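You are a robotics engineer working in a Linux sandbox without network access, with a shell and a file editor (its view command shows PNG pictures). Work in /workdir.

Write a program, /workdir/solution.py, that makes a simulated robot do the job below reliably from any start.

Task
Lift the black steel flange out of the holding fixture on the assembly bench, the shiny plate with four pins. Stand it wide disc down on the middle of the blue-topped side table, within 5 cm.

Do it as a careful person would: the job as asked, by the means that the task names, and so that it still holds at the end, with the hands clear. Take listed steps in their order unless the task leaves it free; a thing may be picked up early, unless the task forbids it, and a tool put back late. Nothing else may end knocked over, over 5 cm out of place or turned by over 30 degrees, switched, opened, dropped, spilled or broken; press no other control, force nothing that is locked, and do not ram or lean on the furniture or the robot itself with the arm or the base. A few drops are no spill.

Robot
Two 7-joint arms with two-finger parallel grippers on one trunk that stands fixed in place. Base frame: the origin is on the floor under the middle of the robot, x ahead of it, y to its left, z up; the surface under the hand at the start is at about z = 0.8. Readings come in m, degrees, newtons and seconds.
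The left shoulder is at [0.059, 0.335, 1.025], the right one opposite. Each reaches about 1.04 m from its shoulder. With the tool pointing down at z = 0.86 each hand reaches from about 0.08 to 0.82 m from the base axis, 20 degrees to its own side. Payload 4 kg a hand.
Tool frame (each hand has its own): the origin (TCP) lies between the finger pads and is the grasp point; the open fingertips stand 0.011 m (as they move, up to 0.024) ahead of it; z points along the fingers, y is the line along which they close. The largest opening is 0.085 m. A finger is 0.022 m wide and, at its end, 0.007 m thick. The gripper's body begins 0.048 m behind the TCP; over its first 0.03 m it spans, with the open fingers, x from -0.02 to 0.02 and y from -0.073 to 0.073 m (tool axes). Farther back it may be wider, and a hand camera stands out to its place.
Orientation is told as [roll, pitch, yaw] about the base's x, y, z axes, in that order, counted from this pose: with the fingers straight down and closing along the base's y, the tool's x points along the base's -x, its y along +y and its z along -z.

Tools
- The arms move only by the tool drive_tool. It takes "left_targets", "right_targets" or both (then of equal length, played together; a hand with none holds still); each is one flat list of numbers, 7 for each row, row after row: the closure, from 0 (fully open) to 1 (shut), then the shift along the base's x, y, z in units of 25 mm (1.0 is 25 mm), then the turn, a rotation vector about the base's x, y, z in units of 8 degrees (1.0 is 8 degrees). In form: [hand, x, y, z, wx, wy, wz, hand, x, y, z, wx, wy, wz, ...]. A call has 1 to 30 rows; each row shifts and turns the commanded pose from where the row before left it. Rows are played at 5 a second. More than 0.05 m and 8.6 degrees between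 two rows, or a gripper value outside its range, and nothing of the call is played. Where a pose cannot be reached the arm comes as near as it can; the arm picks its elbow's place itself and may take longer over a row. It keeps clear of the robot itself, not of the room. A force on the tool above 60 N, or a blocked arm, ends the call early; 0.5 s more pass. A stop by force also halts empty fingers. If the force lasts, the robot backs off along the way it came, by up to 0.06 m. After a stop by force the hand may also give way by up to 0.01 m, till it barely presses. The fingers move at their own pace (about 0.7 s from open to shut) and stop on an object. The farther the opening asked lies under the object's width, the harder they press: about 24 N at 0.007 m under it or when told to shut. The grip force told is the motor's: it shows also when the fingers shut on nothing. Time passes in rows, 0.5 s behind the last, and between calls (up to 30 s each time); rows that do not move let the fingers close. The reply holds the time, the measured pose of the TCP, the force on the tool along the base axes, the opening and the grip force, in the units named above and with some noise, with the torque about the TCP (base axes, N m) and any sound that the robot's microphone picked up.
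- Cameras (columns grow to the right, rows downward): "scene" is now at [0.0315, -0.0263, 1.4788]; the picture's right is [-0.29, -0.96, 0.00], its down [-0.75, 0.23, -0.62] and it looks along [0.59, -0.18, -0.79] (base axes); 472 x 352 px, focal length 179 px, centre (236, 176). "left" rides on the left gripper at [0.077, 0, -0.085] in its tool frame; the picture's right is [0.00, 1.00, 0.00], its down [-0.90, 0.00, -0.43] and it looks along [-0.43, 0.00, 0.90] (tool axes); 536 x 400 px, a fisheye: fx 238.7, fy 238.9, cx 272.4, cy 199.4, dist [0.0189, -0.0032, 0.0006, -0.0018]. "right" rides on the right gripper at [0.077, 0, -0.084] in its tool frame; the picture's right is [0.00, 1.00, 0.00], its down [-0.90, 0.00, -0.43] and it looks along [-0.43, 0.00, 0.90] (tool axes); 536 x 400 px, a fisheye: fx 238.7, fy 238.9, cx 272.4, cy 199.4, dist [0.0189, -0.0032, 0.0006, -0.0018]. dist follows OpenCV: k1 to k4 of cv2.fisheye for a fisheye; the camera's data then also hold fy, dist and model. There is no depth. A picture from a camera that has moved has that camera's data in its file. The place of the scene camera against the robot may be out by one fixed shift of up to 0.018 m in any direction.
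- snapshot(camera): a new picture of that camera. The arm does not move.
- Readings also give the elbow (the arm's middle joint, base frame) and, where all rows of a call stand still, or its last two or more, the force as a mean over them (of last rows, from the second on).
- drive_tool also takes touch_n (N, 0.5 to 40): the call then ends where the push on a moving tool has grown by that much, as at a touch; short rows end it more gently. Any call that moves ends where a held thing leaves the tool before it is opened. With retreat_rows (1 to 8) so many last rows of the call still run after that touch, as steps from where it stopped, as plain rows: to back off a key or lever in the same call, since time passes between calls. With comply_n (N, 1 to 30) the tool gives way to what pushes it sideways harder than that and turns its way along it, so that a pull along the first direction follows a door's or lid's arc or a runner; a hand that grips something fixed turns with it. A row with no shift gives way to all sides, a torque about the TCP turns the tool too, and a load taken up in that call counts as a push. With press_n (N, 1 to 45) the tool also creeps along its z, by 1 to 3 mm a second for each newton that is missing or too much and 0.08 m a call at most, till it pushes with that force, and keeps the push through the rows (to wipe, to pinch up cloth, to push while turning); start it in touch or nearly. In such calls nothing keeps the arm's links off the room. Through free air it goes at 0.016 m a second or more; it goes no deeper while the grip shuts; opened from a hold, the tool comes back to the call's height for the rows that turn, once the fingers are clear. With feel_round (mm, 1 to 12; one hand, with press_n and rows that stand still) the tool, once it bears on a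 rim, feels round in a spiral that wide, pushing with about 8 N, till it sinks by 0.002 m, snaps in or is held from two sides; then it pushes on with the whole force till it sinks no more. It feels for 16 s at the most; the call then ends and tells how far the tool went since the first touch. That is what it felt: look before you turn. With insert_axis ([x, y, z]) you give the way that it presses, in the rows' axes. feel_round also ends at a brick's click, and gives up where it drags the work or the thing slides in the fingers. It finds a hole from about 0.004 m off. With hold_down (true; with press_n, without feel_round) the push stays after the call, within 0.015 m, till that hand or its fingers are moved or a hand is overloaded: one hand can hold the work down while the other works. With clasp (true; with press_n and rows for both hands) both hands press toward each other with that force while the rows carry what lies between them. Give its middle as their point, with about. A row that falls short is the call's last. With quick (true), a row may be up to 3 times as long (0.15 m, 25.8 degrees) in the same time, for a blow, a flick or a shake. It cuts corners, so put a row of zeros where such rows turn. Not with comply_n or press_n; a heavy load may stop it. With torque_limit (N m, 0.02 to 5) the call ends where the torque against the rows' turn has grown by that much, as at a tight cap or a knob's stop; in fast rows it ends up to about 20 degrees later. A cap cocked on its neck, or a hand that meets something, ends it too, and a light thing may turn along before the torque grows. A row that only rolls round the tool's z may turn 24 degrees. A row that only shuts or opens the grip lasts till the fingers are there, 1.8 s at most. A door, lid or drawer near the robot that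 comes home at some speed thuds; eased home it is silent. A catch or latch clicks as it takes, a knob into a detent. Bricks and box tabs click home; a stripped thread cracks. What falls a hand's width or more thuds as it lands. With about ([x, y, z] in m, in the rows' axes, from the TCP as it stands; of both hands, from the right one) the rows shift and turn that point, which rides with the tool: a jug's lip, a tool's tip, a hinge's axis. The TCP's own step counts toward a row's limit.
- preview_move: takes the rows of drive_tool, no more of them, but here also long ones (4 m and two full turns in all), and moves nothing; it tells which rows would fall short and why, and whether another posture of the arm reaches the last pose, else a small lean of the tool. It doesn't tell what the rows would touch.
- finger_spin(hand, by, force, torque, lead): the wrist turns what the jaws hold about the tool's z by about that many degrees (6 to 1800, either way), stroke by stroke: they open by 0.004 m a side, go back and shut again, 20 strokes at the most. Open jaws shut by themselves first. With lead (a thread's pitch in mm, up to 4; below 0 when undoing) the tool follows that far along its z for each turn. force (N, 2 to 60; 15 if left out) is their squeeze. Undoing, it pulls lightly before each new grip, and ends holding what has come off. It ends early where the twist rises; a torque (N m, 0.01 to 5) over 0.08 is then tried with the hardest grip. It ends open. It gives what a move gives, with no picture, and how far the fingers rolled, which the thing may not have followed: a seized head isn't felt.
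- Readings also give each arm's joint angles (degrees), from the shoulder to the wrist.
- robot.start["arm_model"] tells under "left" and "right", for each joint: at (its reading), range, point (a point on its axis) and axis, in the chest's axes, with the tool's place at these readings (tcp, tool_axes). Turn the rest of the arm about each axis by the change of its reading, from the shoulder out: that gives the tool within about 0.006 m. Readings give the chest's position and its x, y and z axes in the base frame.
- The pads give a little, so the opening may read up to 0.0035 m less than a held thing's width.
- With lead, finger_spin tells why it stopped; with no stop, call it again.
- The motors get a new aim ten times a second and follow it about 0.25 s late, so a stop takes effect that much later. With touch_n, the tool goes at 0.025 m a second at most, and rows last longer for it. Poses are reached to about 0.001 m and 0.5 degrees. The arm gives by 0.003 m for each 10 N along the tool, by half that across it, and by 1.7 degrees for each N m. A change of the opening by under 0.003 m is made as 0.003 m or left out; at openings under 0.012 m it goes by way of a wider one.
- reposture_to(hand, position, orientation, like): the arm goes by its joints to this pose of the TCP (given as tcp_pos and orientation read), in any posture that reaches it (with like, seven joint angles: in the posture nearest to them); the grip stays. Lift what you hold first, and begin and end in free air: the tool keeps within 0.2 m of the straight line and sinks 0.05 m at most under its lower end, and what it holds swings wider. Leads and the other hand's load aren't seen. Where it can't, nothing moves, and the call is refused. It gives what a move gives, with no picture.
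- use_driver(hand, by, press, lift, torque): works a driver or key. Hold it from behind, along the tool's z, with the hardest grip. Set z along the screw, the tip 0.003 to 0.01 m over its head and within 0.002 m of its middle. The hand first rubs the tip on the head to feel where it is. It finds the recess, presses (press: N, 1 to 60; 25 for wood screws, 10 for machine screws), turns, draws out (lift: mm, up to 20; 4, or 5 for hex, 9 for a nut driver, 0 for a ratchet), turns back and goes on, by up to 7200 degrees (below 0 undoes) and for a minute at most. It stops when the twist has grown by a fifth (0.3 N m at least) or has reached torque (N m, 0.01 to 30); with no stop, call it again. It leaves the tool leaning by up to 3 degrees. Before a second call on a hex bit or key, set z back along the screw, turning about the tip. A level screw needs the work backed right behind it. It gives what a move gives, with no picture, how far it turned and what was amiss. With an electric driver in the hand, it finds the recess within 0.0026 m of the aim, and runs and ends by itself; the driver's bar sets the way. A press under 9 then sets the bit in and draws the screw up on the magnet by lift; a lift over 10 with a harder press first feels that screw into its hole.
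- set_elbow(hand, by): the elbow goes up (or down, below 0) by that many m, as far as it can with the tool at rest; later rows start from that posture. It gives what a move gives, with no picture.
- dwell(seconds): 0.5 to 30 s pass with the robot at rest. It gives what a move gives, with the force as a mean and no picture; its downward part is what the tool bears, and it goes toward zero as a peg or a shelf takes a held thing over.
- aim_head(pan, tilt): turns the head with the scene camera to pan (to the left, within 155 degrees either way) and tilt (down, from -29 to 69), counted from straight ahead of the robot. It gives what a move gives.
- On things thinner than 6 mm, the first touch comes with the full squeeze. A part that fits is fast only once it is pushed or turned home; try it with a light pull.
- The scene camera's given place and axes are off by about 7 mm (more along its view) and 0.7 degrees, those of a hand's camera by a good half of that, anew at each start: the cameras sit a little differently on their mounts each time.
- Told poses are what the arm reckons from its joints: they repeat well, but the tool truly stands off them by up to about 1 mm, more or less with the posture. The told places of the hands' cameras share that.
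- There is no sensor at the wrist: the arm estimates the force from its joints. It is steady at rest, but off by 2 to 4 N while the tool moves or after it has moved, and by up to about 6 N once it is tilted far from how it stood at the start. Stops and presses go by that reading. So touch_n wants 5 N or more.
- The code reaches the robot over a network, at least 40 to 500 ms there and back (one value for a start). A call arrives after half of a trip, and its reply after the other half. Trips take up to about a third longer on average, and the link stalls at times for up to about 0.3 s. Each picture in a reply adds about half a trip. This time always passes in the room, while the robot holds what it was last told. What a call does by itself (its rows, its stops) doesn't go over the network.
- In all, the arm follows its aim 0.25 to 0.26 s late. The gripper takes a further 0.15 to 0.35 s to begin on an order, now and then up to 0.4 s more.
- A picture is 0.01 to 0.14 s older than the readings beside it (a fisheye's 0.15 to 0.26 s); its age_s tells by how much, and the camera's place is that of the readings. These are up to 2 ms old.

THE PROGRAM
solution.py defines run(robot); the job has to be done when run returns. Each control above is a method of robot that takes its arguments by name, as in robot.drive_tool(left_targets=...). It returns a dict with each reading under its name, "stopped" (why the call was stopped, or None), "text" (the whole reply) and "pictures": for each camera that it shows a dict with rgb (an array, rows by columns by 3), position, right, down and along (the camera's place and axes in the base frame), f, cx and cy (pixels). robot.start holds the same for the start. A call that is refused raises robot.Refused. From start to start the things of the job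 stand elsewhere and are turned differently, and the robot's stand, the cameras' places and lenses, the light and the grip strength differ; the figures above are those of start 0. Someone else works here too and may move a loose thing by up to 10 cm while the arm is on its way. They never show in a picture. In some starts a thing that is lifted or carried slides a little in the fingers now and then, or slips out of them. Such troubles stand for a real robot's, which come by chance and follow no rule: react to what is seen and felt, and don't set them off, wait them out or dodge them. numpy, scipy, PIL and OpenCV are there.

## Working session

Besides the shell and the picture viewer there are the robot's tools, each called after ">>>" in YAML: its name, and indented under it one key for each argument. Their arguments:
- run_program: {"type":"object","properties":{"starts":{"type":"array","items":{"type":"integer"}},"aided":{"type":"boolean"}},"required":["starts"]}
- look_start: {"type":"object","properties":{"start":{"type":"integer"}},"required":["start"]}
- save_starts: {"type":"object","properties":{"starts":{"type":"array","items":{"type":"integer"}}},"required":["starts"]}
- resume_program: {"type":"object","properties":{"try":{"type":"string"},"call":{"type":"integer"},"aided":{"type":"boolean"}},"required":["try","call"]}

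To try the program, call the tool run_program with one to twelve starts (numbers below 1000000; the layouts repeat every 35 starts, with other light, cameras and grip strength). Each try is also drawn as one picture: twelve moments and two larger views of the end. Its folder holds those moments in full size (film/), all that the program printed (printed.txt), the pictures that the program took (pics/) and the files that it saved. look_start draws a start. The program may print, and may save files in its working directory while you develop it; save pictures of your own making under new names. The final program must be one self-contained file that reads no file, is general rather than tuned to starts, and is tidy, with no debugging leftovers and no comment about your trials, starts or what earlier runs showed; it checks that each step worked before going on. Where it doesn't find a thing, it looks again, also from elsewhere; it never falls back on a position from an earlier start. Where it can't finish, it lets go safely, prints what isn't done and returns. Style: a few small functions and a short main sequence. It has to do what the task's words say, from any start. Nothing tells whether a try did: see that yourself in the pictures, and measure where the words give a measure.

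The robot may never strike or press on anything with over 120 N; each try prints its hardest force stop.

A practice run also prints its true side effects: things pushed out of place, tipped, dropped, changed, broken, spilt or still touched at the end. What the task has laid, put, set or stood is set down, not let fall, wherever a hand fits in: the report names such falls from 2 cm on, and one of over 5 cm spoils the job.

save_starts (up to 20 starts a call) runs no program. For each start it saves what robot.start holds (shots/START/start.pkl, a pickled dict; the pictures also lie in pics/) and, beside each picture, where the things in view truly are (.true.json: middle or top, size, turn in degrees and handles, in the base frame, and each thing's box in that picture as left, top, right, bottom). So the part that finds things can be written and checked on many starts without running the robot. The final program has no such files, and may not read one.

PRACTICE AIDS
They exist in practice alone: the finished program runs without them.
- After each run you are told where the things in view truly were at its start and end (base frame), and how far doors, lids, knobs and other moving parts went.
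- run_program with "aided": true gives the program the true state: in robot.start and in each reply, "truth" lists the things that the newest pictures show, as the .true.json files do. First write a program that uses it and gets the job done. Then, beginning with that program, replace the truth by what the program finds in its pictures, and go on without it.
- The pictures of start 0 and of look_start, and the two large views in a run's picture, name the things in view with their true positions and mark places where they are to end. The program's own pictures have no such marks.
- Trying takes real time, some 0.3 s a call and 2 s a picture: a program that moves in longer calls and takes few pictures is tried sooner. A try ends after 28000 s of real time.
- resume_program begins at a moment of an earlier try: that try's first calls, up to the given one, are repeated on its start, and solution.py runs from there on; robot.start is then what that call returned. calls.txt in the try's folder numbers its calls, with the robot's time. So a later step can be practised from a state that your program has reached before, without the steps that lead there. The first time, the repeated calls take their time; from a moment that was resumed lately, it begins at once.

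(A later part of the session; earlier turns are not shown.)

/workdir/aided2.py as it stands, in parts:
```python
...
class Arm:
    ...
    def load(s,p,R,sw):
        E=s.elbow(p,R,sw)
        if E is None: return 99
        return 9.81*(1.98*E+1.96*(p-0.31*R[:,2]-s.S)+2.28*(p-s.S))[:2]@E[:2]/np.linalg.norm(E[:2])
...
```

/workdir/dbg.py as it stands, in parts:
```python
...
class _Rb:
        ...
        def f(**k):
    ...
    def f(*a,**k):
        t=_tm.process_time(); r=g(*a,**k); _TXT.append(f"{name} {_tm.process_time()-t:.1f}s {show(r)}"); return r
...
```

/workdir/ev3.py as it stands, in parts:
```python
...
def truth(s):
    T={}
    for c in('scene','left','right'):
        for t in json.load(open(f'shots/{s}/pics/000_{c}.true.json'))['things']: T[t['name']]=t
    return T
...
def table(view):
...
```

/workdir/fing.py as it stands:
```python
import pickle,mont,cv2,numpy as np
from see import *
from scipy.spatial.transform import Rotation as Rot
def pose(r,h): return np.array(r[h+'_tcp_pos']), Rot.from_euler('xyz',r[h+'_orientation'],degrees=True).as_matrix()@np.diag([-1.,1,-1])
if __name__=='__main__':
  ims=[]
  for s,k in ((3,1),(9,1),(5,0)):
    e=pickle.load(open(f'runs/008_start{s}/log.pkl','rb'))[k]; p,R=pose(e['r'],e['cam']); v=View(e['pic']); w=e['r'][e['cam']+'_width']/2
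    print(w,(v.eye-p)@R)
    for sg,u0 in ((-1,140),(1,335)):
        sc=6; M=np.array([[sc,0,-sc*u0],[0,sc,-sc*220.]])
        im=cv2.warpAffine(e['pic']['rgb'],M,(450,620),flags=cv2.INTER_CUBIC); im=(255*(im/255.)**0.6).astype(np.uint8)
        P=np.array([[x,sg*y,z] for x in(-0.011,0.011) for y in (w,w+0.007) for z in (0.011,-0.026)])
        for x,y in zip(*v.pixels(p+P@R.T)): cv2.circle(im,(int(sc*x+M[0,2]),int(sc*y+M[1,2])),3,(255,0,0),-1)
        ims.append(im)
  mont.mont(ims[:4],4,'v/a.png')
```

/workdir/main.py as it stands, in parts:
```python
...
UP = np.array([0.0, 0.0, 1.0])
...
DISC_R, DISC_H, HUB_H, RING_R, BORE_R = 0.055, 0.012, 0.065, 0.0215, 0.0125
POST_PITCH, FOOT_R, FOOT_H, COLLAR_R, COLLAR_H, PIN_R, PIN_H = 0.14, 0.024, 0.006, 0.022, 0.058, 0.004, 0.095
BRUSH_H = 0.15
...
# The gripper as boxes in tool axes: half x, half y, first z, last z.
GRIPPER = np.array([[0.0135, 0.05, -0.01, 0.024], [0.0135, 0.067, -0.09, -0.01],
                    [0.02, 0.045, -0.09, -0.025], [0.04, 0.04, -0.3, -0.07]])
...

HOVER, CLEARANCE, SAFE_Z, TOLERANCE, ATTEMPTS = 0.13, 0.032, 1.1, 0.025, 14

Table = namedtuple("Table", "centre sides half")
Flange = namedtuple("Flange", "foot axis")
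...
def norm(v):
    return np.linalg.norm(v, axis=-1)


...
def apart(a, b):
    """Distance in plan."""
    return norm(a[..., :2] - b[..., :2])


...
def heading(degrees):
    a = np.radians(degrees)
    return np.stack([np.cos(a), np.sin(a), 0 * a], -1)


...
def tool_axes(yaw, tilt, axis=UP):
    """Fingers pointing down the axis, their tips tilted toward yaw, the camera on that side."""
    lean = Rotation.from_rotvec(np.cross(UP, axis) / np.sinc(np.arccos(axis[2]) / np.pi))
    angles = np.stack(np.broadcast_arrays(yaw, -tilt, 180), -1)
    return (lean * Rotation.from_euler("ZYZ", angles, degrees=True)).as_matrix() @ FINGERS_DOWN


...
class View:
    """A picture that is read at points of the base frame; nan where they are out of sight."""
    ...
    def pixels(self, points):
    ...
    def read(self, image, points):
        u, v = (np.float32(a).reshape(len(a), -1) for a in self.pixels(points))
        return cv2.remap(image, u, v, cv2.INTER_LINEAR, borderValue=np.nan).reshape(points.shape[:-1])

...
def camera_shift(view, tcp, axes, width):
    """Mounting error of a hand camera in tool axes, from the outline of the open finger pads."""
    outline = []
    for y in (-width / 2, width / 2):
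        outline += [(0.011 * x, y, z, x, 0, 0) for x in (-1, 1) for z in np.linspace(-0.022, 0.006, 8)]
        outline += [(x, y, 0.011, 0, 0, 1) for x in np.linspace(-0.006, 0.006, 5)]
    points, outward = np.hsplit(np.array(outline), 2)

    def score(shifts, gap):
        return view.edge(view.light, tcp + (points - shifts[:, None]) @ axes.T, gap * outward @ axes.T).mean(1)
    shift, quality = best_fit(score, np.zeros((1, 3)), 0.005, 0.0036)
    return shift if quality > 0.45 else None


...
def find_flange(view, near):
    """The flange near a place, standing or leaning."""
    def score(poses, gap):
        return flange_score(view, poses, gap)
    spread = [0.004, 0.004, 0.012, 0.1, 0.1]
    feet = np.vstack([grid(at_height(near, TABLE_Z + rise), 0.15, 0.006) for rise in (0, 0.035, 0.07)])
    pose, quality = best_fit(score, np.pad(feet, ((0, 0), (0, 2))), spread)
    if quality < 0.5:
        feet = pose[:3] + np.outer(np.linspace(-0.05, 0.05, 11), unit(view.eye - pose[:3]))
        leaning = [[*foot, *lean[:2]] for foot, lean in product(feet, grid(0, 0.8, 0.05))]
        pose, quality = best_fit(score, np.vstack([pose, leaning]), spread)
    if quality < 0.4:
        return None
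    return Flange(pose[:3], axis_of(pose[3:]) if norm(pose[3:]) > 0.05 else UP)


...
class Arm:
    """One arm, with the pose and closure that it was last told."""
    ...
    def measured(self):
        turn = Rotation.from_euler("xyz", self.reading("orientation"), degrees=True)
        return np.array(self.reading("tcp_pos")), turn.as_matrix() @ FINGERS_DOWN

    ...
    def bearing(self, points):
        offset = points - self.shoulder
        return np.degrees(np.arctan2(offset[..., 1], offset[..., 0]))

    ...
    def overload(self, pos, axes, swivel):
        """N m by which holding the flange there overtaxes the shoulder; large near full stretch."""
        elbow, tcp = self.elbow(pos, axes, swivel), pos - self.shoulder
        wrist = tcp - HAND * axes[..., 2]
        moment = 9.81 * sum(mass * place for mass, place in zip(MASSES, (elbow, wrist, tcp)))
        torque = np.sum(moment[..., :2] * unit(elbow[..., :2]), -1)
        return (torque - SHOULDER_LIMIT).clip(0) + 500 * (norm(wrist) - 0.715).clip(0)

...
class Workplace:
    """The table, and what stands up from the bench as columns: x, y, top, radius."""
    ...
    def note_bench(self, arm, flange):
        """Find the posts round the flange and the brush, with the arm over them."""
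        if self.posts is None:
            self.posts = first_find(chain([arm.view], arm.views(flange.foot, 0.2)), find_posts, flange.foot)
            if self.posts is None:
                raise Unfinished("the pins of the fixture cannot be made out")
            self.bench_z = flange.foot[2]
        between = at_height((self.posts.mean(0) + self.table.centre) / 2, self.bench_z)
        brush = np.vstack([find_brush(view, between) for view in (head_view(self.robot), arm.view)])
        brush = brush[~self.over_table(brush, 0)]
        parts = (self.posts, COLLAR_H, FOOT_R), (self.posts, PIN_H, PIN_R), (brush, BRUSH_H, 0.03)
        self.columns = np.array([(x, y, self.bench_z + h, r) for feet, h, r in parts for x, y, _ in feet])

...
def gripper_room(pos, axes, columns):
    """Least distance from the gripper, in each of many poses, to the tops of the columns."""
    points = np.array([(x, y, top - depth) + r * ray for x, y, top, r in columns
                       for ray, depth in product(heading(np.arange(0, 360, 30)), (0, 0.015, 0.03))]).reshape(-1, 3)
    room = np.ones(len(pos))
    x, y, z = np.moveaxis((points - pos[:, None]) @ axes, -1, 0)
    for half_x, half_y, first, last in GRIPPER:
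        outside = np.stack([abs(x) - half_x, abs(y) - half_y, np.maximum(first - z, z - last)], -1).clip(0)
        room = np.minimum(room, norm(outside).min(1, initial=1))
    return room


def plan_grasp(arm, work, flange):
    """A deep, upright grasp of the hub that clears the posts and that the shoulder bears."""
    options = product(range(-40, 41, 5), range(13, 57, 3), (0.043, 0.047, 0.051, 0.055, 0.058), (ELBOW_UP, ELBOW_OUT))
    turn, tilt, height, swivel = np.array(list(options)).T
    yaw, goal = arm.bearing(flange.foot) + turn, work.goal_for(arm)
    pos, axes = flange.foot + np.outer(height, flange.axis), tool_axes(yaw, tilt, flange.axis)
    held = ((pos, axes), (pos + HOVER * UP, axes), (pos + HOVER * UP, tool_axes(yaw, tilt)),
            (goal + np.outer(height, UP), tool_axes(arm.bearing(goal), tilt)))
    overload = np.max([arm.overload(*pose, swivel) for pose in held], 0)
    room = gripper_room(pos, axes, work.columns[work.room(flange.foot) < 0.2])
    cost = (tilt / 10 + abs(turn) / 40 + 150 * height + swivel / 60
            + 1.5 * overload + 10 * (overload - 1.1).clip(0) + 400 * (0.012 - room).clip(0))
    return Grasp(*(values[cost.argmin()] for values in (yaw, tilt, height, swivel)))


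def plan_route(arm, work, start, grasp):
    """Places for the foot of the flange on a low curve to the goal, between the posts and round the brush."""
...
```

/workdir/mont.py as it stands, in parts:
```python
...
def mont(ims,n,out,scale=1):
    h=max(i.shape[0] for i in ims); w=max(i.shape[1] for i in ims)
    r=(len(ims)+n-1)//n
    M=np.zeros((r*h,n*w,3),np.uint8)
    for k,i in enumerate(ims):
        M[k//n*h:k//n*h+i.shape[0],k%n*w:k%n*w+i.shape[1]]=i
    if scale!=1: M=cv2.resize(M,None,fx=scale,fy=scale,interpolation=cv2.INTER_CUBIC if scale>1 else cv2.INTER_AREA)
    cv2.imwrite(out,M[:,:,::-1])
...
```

```bash
cd /workdir; python - <<'E'
s=open('main.py').read()
def rep(a,b):
    global s
    assert s.count(a)==1,a
    s=s.replace(a,b)
rep("[0.0135, 0.067, -0.09, -0.01]","[0.012, 0.069, -0.09, -0.01]")
rep("return shift if quality > 0.45 else None","return shift if quality > 0.38 else None")
rep("    if quality < 0.4:\n","    if quality < 0.35:\n")
rep("""        outside = np.stack([abs(x) - half_x, abs(y) - half_y, np.maximum(first - z, z - last)], -1).clip(0)
        room = np.minimum(room, norm(outside).min(1, initial=1))
""","""        beyond = np.stack([abs(x) - half_x, abs(y) - half_y, np.maximum(first - z, z - last)], -1)
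        room = np.minimum(room, (norm(beyond.clip(0)) + beyond.max(-1).clip(max=0)).min(1, initial=1))
""")
rep("""    cost = (tilt / 10 + abs(turn) / 40 + 150 * height + swivel / 60
            + 1.5 * overload + 10 * (overload - 1.1).clip(0) + 400 * (0.012 - room).clip(0))
""","""    cost = (tilt / 10 + abs(turn) / 40 + 150 * height + swivel / 60 + 1.5 * overload + 10 * (overload - 1.1).clip(0)
            + 300 * (0.012 - room).clip(0) + 1000 * (0.004 - room).clip(0))
""")
rep("1.1, 0.025, 14","1.1, 0.025, 20")
open('main.py','w').write(s)
E
cat > t2.py <<'E'
import pickle,time,types
from main import *
from ev3 import truth
np.set_printoptions(precision=3,suppress=True,linewidth=170)
seen=set()
for s in range(35):
    st=pickle.load(open(f'shots/{s}/start.pkl','rb')); T=truth(s); tb=np.array(T['side table']['top']); f=Flange(np.r_[T['dark drive flange']['centre'][:2],0.87],UP)
    if tuple(f.foot) in seen: continue
    seen.add(tuple(f.foot))
    rb=types.SimpleNamespace(start=st); arms=[Arm(rb,'left'),Arm(rb,'right')]
    w=Workplace.__new__(Workplace); w.table=Table(tb,heading([0,90]),np.array([.33,.28])); w.bench_z=0.87
    w.table_arm,w.bench_arm=sorted(arms,key=lambda a:apart(a.shoulder,w.table.centre)); a=w.bench_arm
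    P=[tb[:2]-np.sign(tb[1])*np.array([0.15+i,0.67+j]) for i in(-.07,.07) for j in(-.07,.07)]
    w.columns=np.array([(x,y,0.87+h,r) for h,r in((COLLAR_H,FOOT_R),(PIN_H,PIN_R)) for x,y in P])
    g=plan_grasp(a,w,f); R=tool_axes(g.yaw,g.tilt); p=f.foot+g.height*UP
    r=plan_route(a,w,f.foot,g)
    print(s,f.foot[:2],np.array(g),'room %.1f over %.1f route over %.1f pass %.0f'%(1000*gripper_room(p[None],R[None],w.columns)[0],a.overload(p,R,g.swivel),a.overload(r+g.height*UP,tool_axes(a.bearing(r),g.tilt),g.swivel).max(),1000*w.room(r)[:,4:].min()))
E
python t2.py
cat > drop.py <<'E'

# ---- development only: let the first carry lose the flange at a chosen row
_follow=Arm.follow; _DROP=[None]
def _f(self,poses,step=0.045,**o):
    poses=list(poses)
    if len(poses)>15 and _DROP[0] is None:
        k=_DROP[0]=_K[int(self.robot.start['pictures']['scene']['rgb'].sum())%len(_K)]
        rows=[]; p,R=self.pos,self.axes
        for i,(q,A) in enumerate(poses[:k+4]):
            rows+=[1.0 if i<k else 0.38,*(q-p)/0.025,*Rotation.from_matrix(A@R.T).as_rotvec(degrees=True)/8]; p,R=q,A
        self.reply=self.robot.drive_tool(**{self.hand+'_targets':[float(x) for x in rows]}); self.pos,self.axes=self.measured()
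        _TXT.append(f'DROP {k}'); print('drop',k); return False
    return _follow(self,poses,step,**o)
Arm.follow=_f
_K=[0,1,2,3,4,5]
E
cat main.py dbg.py drop.py > solution.py
```

```text
0 [0.686 0.298] [-3.402 19.     0.043 10.   ] room 15.3 over 0.0 route over 0.0 pass 83
1 [0.79 0.25] [-1.63  28.     0.047 70.   ] room 4.4 over 0.0 route over 0.0 pass 60
2 [0.79 0.3 ] [-2.749 25.     0.047 70.   ] room 4.4 over 0.0 route over 0.2 pass 60
5 [ 0.581 -0.405] [-7.618 13.     0.043 10.   ] room 12.0 over 0.0 route over 0.0 pass 63
7 [0.809 0.285] [11.16  31.     0.047 70.   ] room 3.8 over 0.5 route over 0.0 pass 53
8 [0.84 0.35] [-8.816 40.     0.058 70.   ] room 3.3 over 0.0 route over 0.2 pass 60
9 [ 0.54  -0.567] [-20.847  13.      0.043  10.   ] room 13.5 over 0.0 route over 0.0 pass 65
10 [0.84 0.25] [-16.246  40.      0.058  70.   ] room 2.4 over 0.0 route over 0.2 pass 60
11 [0.79 0.35] [ 1.152 25.     0.043 70.   ] room 4.2 over 0.0 route over 0.1 pass 60
12 [0.799 0.369] [ 2.62  28.     0.043 70.   ] room 5.1 over 0.0 route over 0.1 pass 61
13 [0.802 0.302] [-2.567 28.     0.043 70.   ] room 12.5 over 0.0 route over 0.2 pass 61
22 [0.807 0.365] [ 2.364 31.     0.043 70.   ] room 10.3 over 0.0 route over 0.1 pass 62
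24 [0.84 0.3 ] [-17.516  40.      0.058  70.   ] room 3.3 over 0.0 route over 0.1 pass 60
26 [0.817 0.334] [-5.008 34.     0.043 70.   ] room 15.0 over 0.0 route over 0.0 pass 64
28 [0.815 0.309] [-1.903 34.     0.043 70.   ] room 14.5 over 0.0 route over 0.0 pass 64
```

```bash
cd /workdir; cat > t3.py <<'E'
import pickle,time,types
from main import *
np.set_printoptions(precision=1,suppress=True,linewidth=170)
st=pickle.load(open(f'shots/10/start.pkl','rb')); a=Arm(types.SimpleNamespace(start=st),'left')
P=[(0.86+i,0.25+j) for i in(-.07,.07) for j in(-.07,.07)]
C=np.array([(x,y,0.87+h,r) for h,r in((COLLAR_H,FOOT_R),(PIN_H,PIN_R)) for x,y in P])
H=np.array([0.043,0.047,0.051,0.055,0.058])
for y0,yaw in((0.2522,-6.2),(0.2505,-11.3),(0.25,0)):
  for tilt in(31,34,37,40):
    R=tool_axes(yaw+0*H,tilt); p=np.array([0.8403,y0,0.87])+np.outer(H,UP)
    print(yaw,tilt,gripper_room(p,R,C)*1000,gripper_room(p+[0.005,0,0],R,C)*1000,[np.round([float(a.overload(p[0]+dz*UP,R[0],sw)) for dz in (0,0.13)],1).tolist() for sw in(70,85)])
E
python t3.py; python - <<'E'
import pickle,sys
sys.path.insert(0,'/workdir')
import os; os.chdir('/workdir')
import cv2,mont
L=pickle.load(open('runs/008_start8/log.pkl','rb'))
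e=[e for e in L if e['tag']=='down'][0]; L2=pickle.load(open('runs/009_start10/log.pkl','rb'))
mont.mont([e['pic']['rgb'],L2[8]['pic']['rgb']],2,'v/a.png',1.7)
E
```

```text
-6.2 31 [-0.1  1.9  4.   5.1  5.9] [4.1 5.6 6.7 8.2 9.2] [[2.0, 2.5], [2.1, 2.8]]
-6.2 34 [-1.5  0.8  3.   4.3  4.7] [2.7 4.8 5.2 6.1 7.2] [[1.3, 1.7], [1.5, 2.0]]
-6.2 37 [-2.8 -0.4  2.   4.2  4.2] [1.2 3.6 4.8 5.1 5.5] [[0.7, 0.9], [0.9, 1.3]]
-6.2 40 [-4.6 -2.   0.6  3.2  4.2] [-0.7  1.8  4.4  4.8  4.8] [[0.1, 0.2], [0.3, 0.6]]
-11.3 31 [-4.7 -2.7 -0.6  1.4  3.1] [-0.5  1.5  3.6  5.6  6.9] [[1.9, 2.5], [2.0, 2.7]]
-11.3 34 [-5.9 -3.7 -1.4  0.8  2.5] [-1.8  0.4  2.6  4.9  6.6] [[1.2, 1.6], [1.3, 1.9]]
-11.3 37 [-5.9 -4.7 -2.3  0.2  2. ] [-3.2 -0.7  1.7  4.1  5.9] [[0.5, 0.8], [0.7, 1.1]]
-11.3 40 [-5.9 -5.7 -3.1 -0.5  1.4] [-4.5 -1.9  0.6  3.2  5.1] [[0.0, 0.0], [0.1, 0.4]]
0 31 [1.3 3.1 5.1 7.2 8.7] [ 5.3  7.3  9.4 11.4 13. ] [[2.3, 2.8], [2.4, 3.0]]
0 34 [-1.  -0.   2.   4.1  5.8] [1.8 3.8 6.  8.2 9.9] [[1.7, 2.0], [1.8, 2.3]]
0 37 [-3.  -2.3 -1.   1.3  2.9] [-1.   0.5  2.7  5.   6.8] [[1.1, 1.3], [1.2, 1.6]]
0 40 [-3.  -3.  -2.5 -1.   0.1] [-3.  -2.  -0.6  1.9  3.7] [[0.5, 0.6], [0.7, 1.0]]
```

View /workdir/v/a.png

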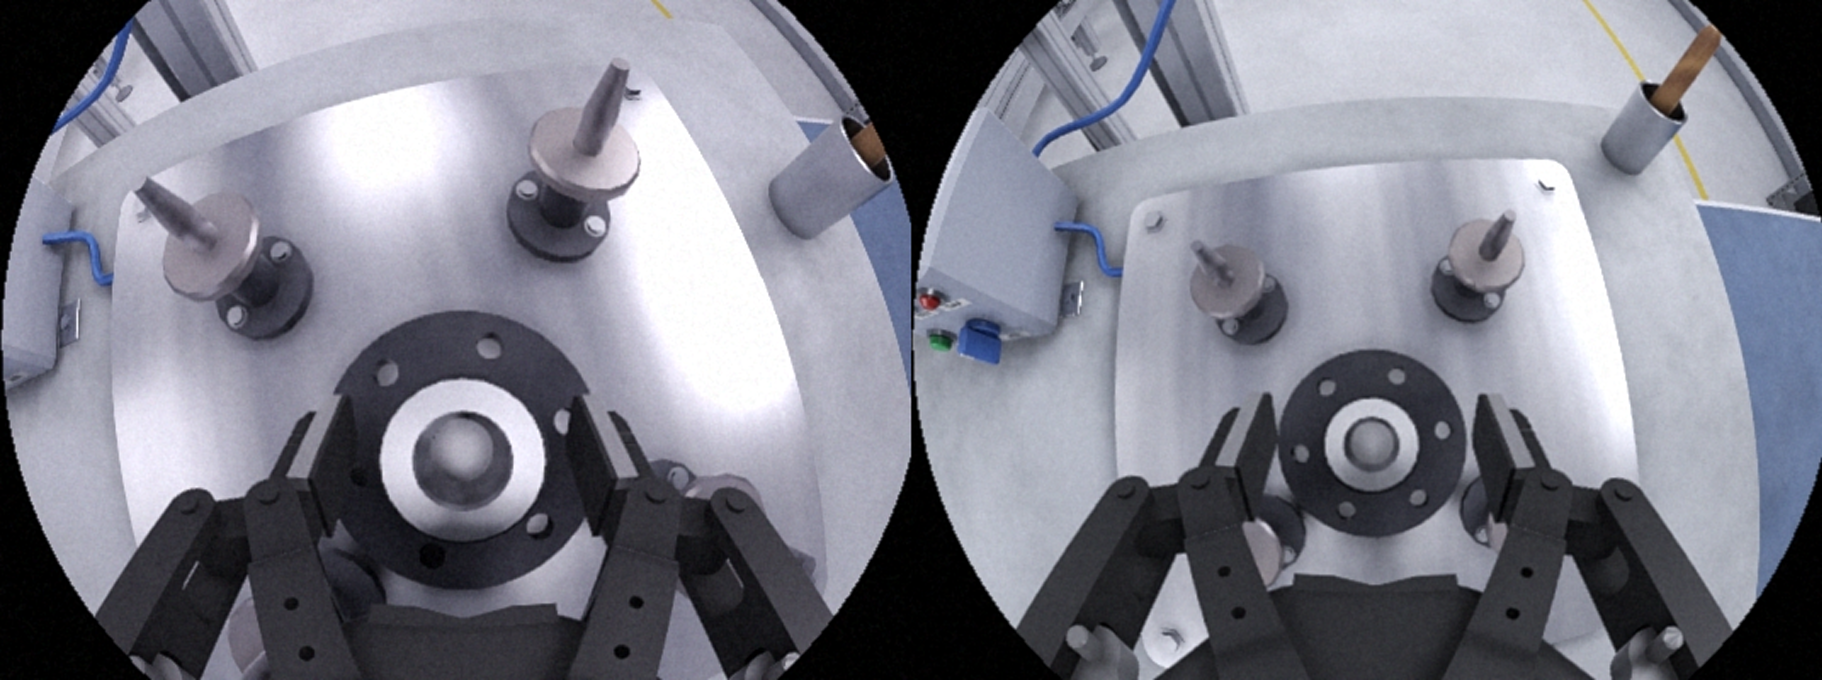

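```bash
cd /workdir; python - <<'E'
s=open('main.py').read()
def rep(a,b):
    global s
    assert s.count(a)==1,a
    s=s.replace(a,b)
rep("""GRIPPER = np.array([[0.0135, 0.05, -0.01, 0.024], [0.012, 0.069, -0.09, -0.01],
                    [0.02, 0.045, -0.09, -0.025], [0.04, 0.04, -0.3, -0.07]])""",
"""GRIPPER = ((0.011, 0.042, -0.01, 0.022), (0.0135, 0.048, -0.04, -0.008), (0.0115, 0.068, -0.09, -0.026),
           (0.02, 0.045, -0.09, -0.022), (0.04, 0.04, -0.3, -0.07))""")
rep("0.058, 0.004, 0.095","0.058, 0.003, 0.095")
rep("(self.posts, COLLAR_H, FOOT_R)","(self.posts, COLLAR_H, COLLAR_R)")
open('main.py','w').write(s)
E
sed -i 's/COLLAR_H,FOOT_R/COLLAR_H,COLLAR_R/' t2.py t3.py; python t3.py | cut -c1-50; python t2.py; cat main.py dbg.py drop.py > solution.py
```

```text
-6.2 31 [1.8 5.5 6.5 7.1 7.9] [ 6.   7.7  8.7 10.1
-6.2 34 [0.4 4.1 6.2 6.4 6.7] [4.5 6.8 7.3 8.2 9.2
-6.2 37 [-0.7  2.9  5.4  6.2  6.2] [3.  5.4 6.8 7.
-6.2 40 [-3.3 -0.7  1.8  4.4  6.2] [0.5 3.1 5.7 6.
-11.3 31 [3.4 6.8 8.  8.  8.1] [1.5 5.4 9.1 9.3 9.
-11.3 34 [2.9 6.  8.  8.  8. ] [0.2 4.1 8.1 9.  9.
-11.3 37 [2.2 4.6 7.7 8.  8. ] [-0.4  3.   6.9  9.
-11.3 40 [0.7 3.2 6.2 8.  8. ] [-0.8  2.2  5.8  9.
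0 31 [ 2.7  4.7  6.7  8.7 10.2] [ 6.8  8.8 10.9 12
0 34 [-0.1  1.3  3.5  5.7  7.3] [ 3.2  5.4  7.5  9
0 37 [-1.  -0.6  0.5  2.6  4.4] [0.2 1.8 4.1 6.5 8
0 40 [-1.  -1.  -1.   0.2  1.4] [-1.  -0.6  0.8  3
0 [0.686 0.298] [-3.402 19.     0.043 10.   ] room 24.5 over 0.0 route over 0.0 pass 84
1 [0.79 0.25] [-11.63   28.      0.047  70.   ] room 7.6 over 0.0 route over 0.0 pass 59
2 [0.79 0.3 ] [-2.749 25.     0.047 70.   ] room 8.6 over 0.0 route over 0.2 pass 59
5 [ 0.581 -0.405] [-7.618 13.     0.043 10.   ] room 15.2 over 0.0 route over 0.0 pass 64
7 [0.809 0.285] [11.16  31.     0.047 70.   ] room 4.7 over 0.5 route over 0.0 pass 54
8 [0.84 0.35] [-13.816  40.      0.055  70.   ] room 8.9 over 0.0 route over 0.1 pass 59
9 [ 0.54  -0.567] [-25.847  13.      0.043  10.   ] room 19.4 over 0.0 route over 0.0 pass 65
10 [0.84 0.25] [-11.246  40.      0.051  70.   ] room 6.0 over 0.0 route over 0.2 pass 59
11 [0.79 0.35] [ 1.152 25.     0.047 70.   ] room 9.6 over 0.0 route over 0.1 pass 59
12 [0.799 0.369] [ 2.62  28.     0.043 70.   ] room 6.6 over 0.0 route over 0.1 pass 62
13 [0.802 0.302] [-2.567 28.     0.043 70.   ] room 14.6 over 0.0 route over 0.2 pass 60
22 [0.807 0.365] [ 2.364 31.     0.043 70.   ] room 11.8 over 0.0 route over 0.1 pass 63
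24 [0.84 0.3 ] [-12.516  40.      0.055  70.   ] room 8.2 over 0.0 route over 0.1 pass 59
26 [0.817 0.334] [-5.008 34.     0.043 70.   ] room 16.0 over 0.0 route over 0.0 pass 64
28 [0.815 0.309] [-1.903 34.     0.043 70.   ] room 15.5 over 0.0 route over 0.0 pass 65
```

```bash
cd /workdir; sed -i 's/300 \* (0.012 - room)/300 * (0.008 - room)/' main.py; cat main.py dbg.py drop.py > solution.py
```

```text
(no output)
```

>>> run_program:
  starts: [1,2,4,6,11,12,13,14,18,22]
  aided: true

```text
start 1: the program ran to its end; ended at 279 s after 177 calls; force stops 0; side effects: flange was dropped, not set down; dark drive flange was let fall 10 cm into its place; picture: runs/010_start1/film.png
truly, at the start (base frame, m): dark drive flange middle [0.79, 0.25, 0.902], turned -90.0 degrees; side table top [0.66, -0.42, 0.8], turned -90.0 degrees
truly, at the end (base frame, m): dark drive flange middle [0.747, 0.261, 0.926], turned -85.0 degrees; side table top [0.66, -0.42, 0.8], turned -90.0 degrees; air valve middle [0.877, 0.555, 0.906], turned to 0.0 degrees (shut 0.0, open 90.0); check button middle [0.881, 0.63, 0.905], slid to -0.0 (shut 0.0, open 0.004)
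truly, parts that move: air valve turns from 0 (shut) to 90 (open) degrees: 0 at the start, 0 to 0 on the way, 0 at the end; check button slides from 0 (shut) to 4 (open) mm: -0 at the start, -0 to -0 on the way, -0 at the end
drop 2
Not done: the flange is not known to stand on the middle of the side table: the flange could not be kept in the fingers.

start 2: the program ran to its end; ended at 146 s after 61 calls; force stops 0; side effects: none; picture: runs/010_start2/film.png
truly, at the start (base frame, m): dark drive flange middle [0.79, 0.3, 0.902], turned -90.0 degrees; side table top [0.66, -0.37, 0.8], turned -90.0 degrees
truly, at the end (base frame, m): dark drive flange middle [0.658, -0.365, 0.832], turned -141.0 degrees; side table top [0.66, -0.37, 0.8], turned -90.0 degrees
truly, parts that move: air valve turns from 0 (shut) to 90 (open) degrees: 0 at the start, 0 to 0 on the way, 0 at the end; check button slides from 0 (shut) to 4 (open) mm: -0 at the start, -0 to -0 on the way, -0 at the end
drop 1
The flange stands on the middle of the side table.

start 4: the program ran to its end; ended at 202 s after 93 calls; force stops 0; side effects: none; picture: runs/010_start4/film.png
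truly, at the start (base frame, m): dark drive flange middle [0.79, 0.3, 0.902], turned -90.0 degrees; side table top [0.66, -0.37, 0.8], turned -90.0 degrees
truly, at the end (base frame, m): dark drive flange middle [0.663, -0.37, 0.832], turned -169.0 degrees; side table top [0.66, -0.37, 0.8], turned -90.0 degrees
truly, parts that move: air valve turns from 0 (shut) to 90 (open) degrees: 0 at the start, 0 to 0 on the way, 0 at the end; check button slides from 0 (shut) to 4 (open) mm: -0 at the start, -0 to -0 on the way, -0 at the end
drop 3
The flange stands on the middle of the side table.

start 6: the program ran to its end; ended at 309 s after 173 calls; force stops 0; side effects: flange was dropped, not set down; dark drive flange was let fall 10 cm into its place; picture: runs/010_start6/film.png
truly, at the start (base frame, m): dark drive flange middle [0.79, 0.25, 0.902], turned -90.0 degrees; side table top [0.66, -0.42, 0.8], turned -90.0 degrees
truly, at the end (base frame, m): dark drive flange middle [0.731, 0.261, 0.926], turned -103.0 degrees; side table top [0.66, -0.42, 0.8], turned -90.0 degrees; air valve middle [0.877, 0.555, 0.906], turned to 0.0 degrees (shut 0.0, open 90.0); grease brush middle [0.859, -0.02, 0.936], turned -90.0 degrees; brush pot middle [0.859, -0.02, 0.89], turned -90.0 degrees
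truly, parts that move: air valve turns from 0 (shut) to 90 (open) degrees: 0 at the start, 0 to 0 on the way, 0 at the end; check button slides from 0 (shut) to 4 (open) mm: -0 at the start, -0 to -0 on the way, -0 at the end
drop 3
Not done: the flange is not known to stand on the middle of the side table: the flange could not be kept in the fingers.

start 11: the program ran to its end; ended at 156 s after 76 calls; force stops 0; side effects: none; picture: runs/010_start11/film.png
truly, at the start (base frame, m): dark drive flange middle [0.79, 0.35, 0.902], turned -90.0 degrees; side table top [0.66, -0.32, 0.8], turned -90.0 degrees
truly, at the end (base frame, m): dark drive flange middle [0.661, -0.313, 0.832], turned -163.0 degrees; side table top [0.66, -0.32, 0.8], turned -90.0 degrees
truly, parts that move: air valve turns from 0 (shut) to 90 (open) degrees: 0 at the start, 0 to 0 on the way, 0 at the end; check button slides from 0 (shut) to 4 (open) mm: -0 at the start, -0 to -0 on the way, -0 at the end
drop 4
The flange stands on the middle of the side table.

start 12: the program ran to its end; ended at 132 s after 58 calls; force stops 0; side effects: none; picture: runs/010_start12/film.png
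truly, at the start (base frame, m): dark drive flange middle [0.799, 0.369, 0.902], turned 90.0 degrees; side table top [0.66, -0.32, 0.8], turned -90.0 degrees
truly, at the end (base frame, m): dark drive flange middle [0.659, -0.323, 0.832], turned 26.0 degrees; side table top [0.66, -0.32, 0.8], turned -90.0 degrees
truly, parts that move: air valve turns from 0 (shut) to 90 (open) degrees: 0 at the start, 0 to 0 on the way, 0 at the end; check button slides from 0 (shut) to 4 (open) mm: -0 at the start, -0 to -0 on the way, -0 at the end
drop 3
The flange stands on the middle of the side table.

start 13: the program ran to its end; ended at 151 s after 63 calls; force stops 0; side effects: none; picture: runs/010_start13/film.png
truly, at the start (base frame, m): dark drive flange middle [0.802, 0.302, 0.902], turned 85.0 degrees; side table top [0.66, -0.37, 0.8], turned -90.0 degrees
truly, at the end (base frame, m): dark drive flange middle [0.662, -0.365, 0.832], turned 34.0 degrees; side table top [0.66, -0.37, 0.8], turned -90.0 degrees
truly, parts that move: air valve turns from 0 (shut) to 90 (open) degrees: 0 at the start, 0 to 0 on the way, 0 at the end; check button slides from 0 (shut) to 4 (open) mm: -0 at the start, -0 to -0 on the way, -0 at the end
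drop 1
The flange stands on the middle of the side table.

start 14: the program ran to its end; ended at 89 s after 59 calls; force stops 0; side effects: flange tipped; flange was dropped, not set down; dark drive flange was let fall 12 cm into its place; picture: runs/010_start14/film.png
truly, at the start (base frame, m): dark drive flange middle [0.79, 0.3, 0.902], turned -90.0 degrees; side table top [0.66, -0.37, 0.8], turned -90.0 degrees
truly, at the end (base frame, m): dark drive flange middle [0.93, 0.295, 0.905], turned -62.0 degrees; side table top [0.66, -0.37, 0.8], turned -90.0 degrees
truly, parts that move: air valve turns from 0 (shut) to 90 (open) degrees: 0 at the start, 0 to 0 on the way, 0 at the end; check button slides from 0 (shut) to 4 (open) mm: -0 at the start, -0 to -0 on the way, -0 at the end
drop 1
Not done: the flange is not known to stand on the middle of the side table: the flange is not to be seen with its hub upward.

start 18: the program ran to its end; ended at 315 s after 216 calls; force stops 0; side effects: flange was dropped, not set down; dark drive flange was let fall 8 cm into its place; picture: runs/010_start18/film.png
truly, at the start (base frame, m): dark drive flange middle [0.84, 0.35, 0.902], turned -90.0 degrees; side table top [0.71, -0.32, 0.8], turned -90.0 degrees
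truly, at the end (base frame, m): dark drive flange middle [0.8, 0.358, 0.927], turned -85.0 degrees; side table top [0.71, -0.32, 0.8], turned -90.0 degrees; air valve middle [0.927, 0.655, 0.906], turned to 0.0 degrees (shut 0.0, open 90.0)
truly, parts that move: air valve turns from 0 (shut) to 90 (open) degrees: 0 at the start, 0 to 0 on the way, 0 at the end; check button slides from 0 (shut) to 4 (open) mm: -0 at the start, -0 to -0 on the way, -0 at the end
drop 3
Not done: the flange is not known to stand on the middle of the side table: the flange could not be kept in the fingers.

start 22: the program ran to its end; ended at 143 s after 63 calls; force stops 0; side effects: none; picture: runs/010_start22/film.png
truly, at the start (base frame, m): dark drive flange middle [0.807, 0.365, 0.902], turned -84.0 degrees; side table top [0.66, -0.32, 0.8], turned -90.0 degrees
truly, at the end (base frame, m): dark drive flange middle [0.654, -0.321, 0.832], turned -149.0 degrees; side table top [0.66, -0.32, 0.8], turned -90.0 degrees
truly, parts that move: air valve turns from 0 (shut) to 90 (open) degrees: 0 at the start, 0 to 0 on the way, 0 at the end; check button slides from 0 (shut) to 4 (open) mm: -0 at the start, -0 to -0 on the way, -0 at the end
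drop 1
The flange stands on the middle of the side table.
```

```bash
cd /workdir; cat > dr.py <<'E'
import pickle,glob,sys,re,cv2,mont
from main import *
ims=[]
for d in sorted(glob.glob(sys.argv[1]),key=lambda d:int(d.split('start')[1])):
    T=open(d+'/log.txt').read().split('\n'); k=[i for i,l in enumerate(T) if l.startswith('DROP')]
    if not k: continue
    k=k[0]; L=pickle.load(open(d+'/log.pkl','rb'))
    n=[int(l.split()[1]) for l in T[k:] if l.startswith('  snap') and 'scene' not in l][0]
    e=L[n]; f=e['truth']['dark drive flange']; print(d,T[k],n,f['centre'],f['tilt'],[l[:90] for l in T[k:] if l.startswith('find_fl')][0])
    v=View(e['pic']); u,w=v.pixels(np.array([f['centre']])); s=2.6
    im=cv2.warpAffine(e['pic']['rgb'],np.array([[s,0,190-s*u[0]],[0,s,190-s*w[0]]]),(380,380),flags=cv2.INTER_CUBIC)
    cv2.putText(im,d.split('start')[1]+' '+T[k],(5,20),0,.7,(255,0,0),2); ims.append(im)
mont.mont(ims,5,'v/a.png')
E
python dr.py 'runs/010_*'
```

```text
runs/010_start1 DROP 2 6 [0.747, 0.261, 0.926] 31 find_flange 0.7s Flange([0.7421, 0.2446, 0.8958], [0.042, 0.4972, 0.8666])
runs/010_start2 DROP 1 6 [0.775, 0.301, 0.902] 0 find_flange 0.3s Flange([0.7726, 0.3006, 0.8702], [0.0, 0.0, 1.0])
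runs/010_start4 DROP 3 6 [0.718, 0.312, 0.925] 28 find_flange 0.6s Flange([0.7321, 0.3154, 0.8696], [-0.1795, 0.2395, 0.9542])
runs/010_start6 DROP 3 6 [0.731, 0.261, 0.926] 31 find_flange 0.6s Flange([0.7271, 0.2458, 0.8962], [0.019, 0.5071, 0.8617])
runs/010_start11 DROP 4 9 [0.697, 0.349, 0.902] 0 find_flange 0.3s Flange([0.6951, 0.3491, 0.8692], [0.0, 0.0, 1.0])
runs/010_start12 DROP 3 6 [0.74, 0.354, 0.957] 0 find_flange 0.3s Flange([0.738, 0.3519, 0.9233], [0.0, 0.0, 1.0])
runs/010_start13 DROP 1 6 [0.765, 0.307, 0.907] 5 find_flange 0.3s Flange([0.7624, 0.3116, 0.8735], [0.0308, -0.0771, 0.9965])
runs/010_start14 DROP 1 6 [0.93, 0.295, 0.905] 123 find_flange 0.6s None
runs/010_start18 DROP 3 6 [0.8, 0.358, 0.927] 32 find_flange 0.6s Flange([0.7939, 0.3387, 0.8968], [0.0789, 0.5262, 0.8467])
runs/010_start22 DROP 1 9 [0.795, 0.35, 0.902] 0 find_flange 0.3s Flange([0.7926, 0.3478, 0.8696], [0.0, 0.0, 1.0])
```

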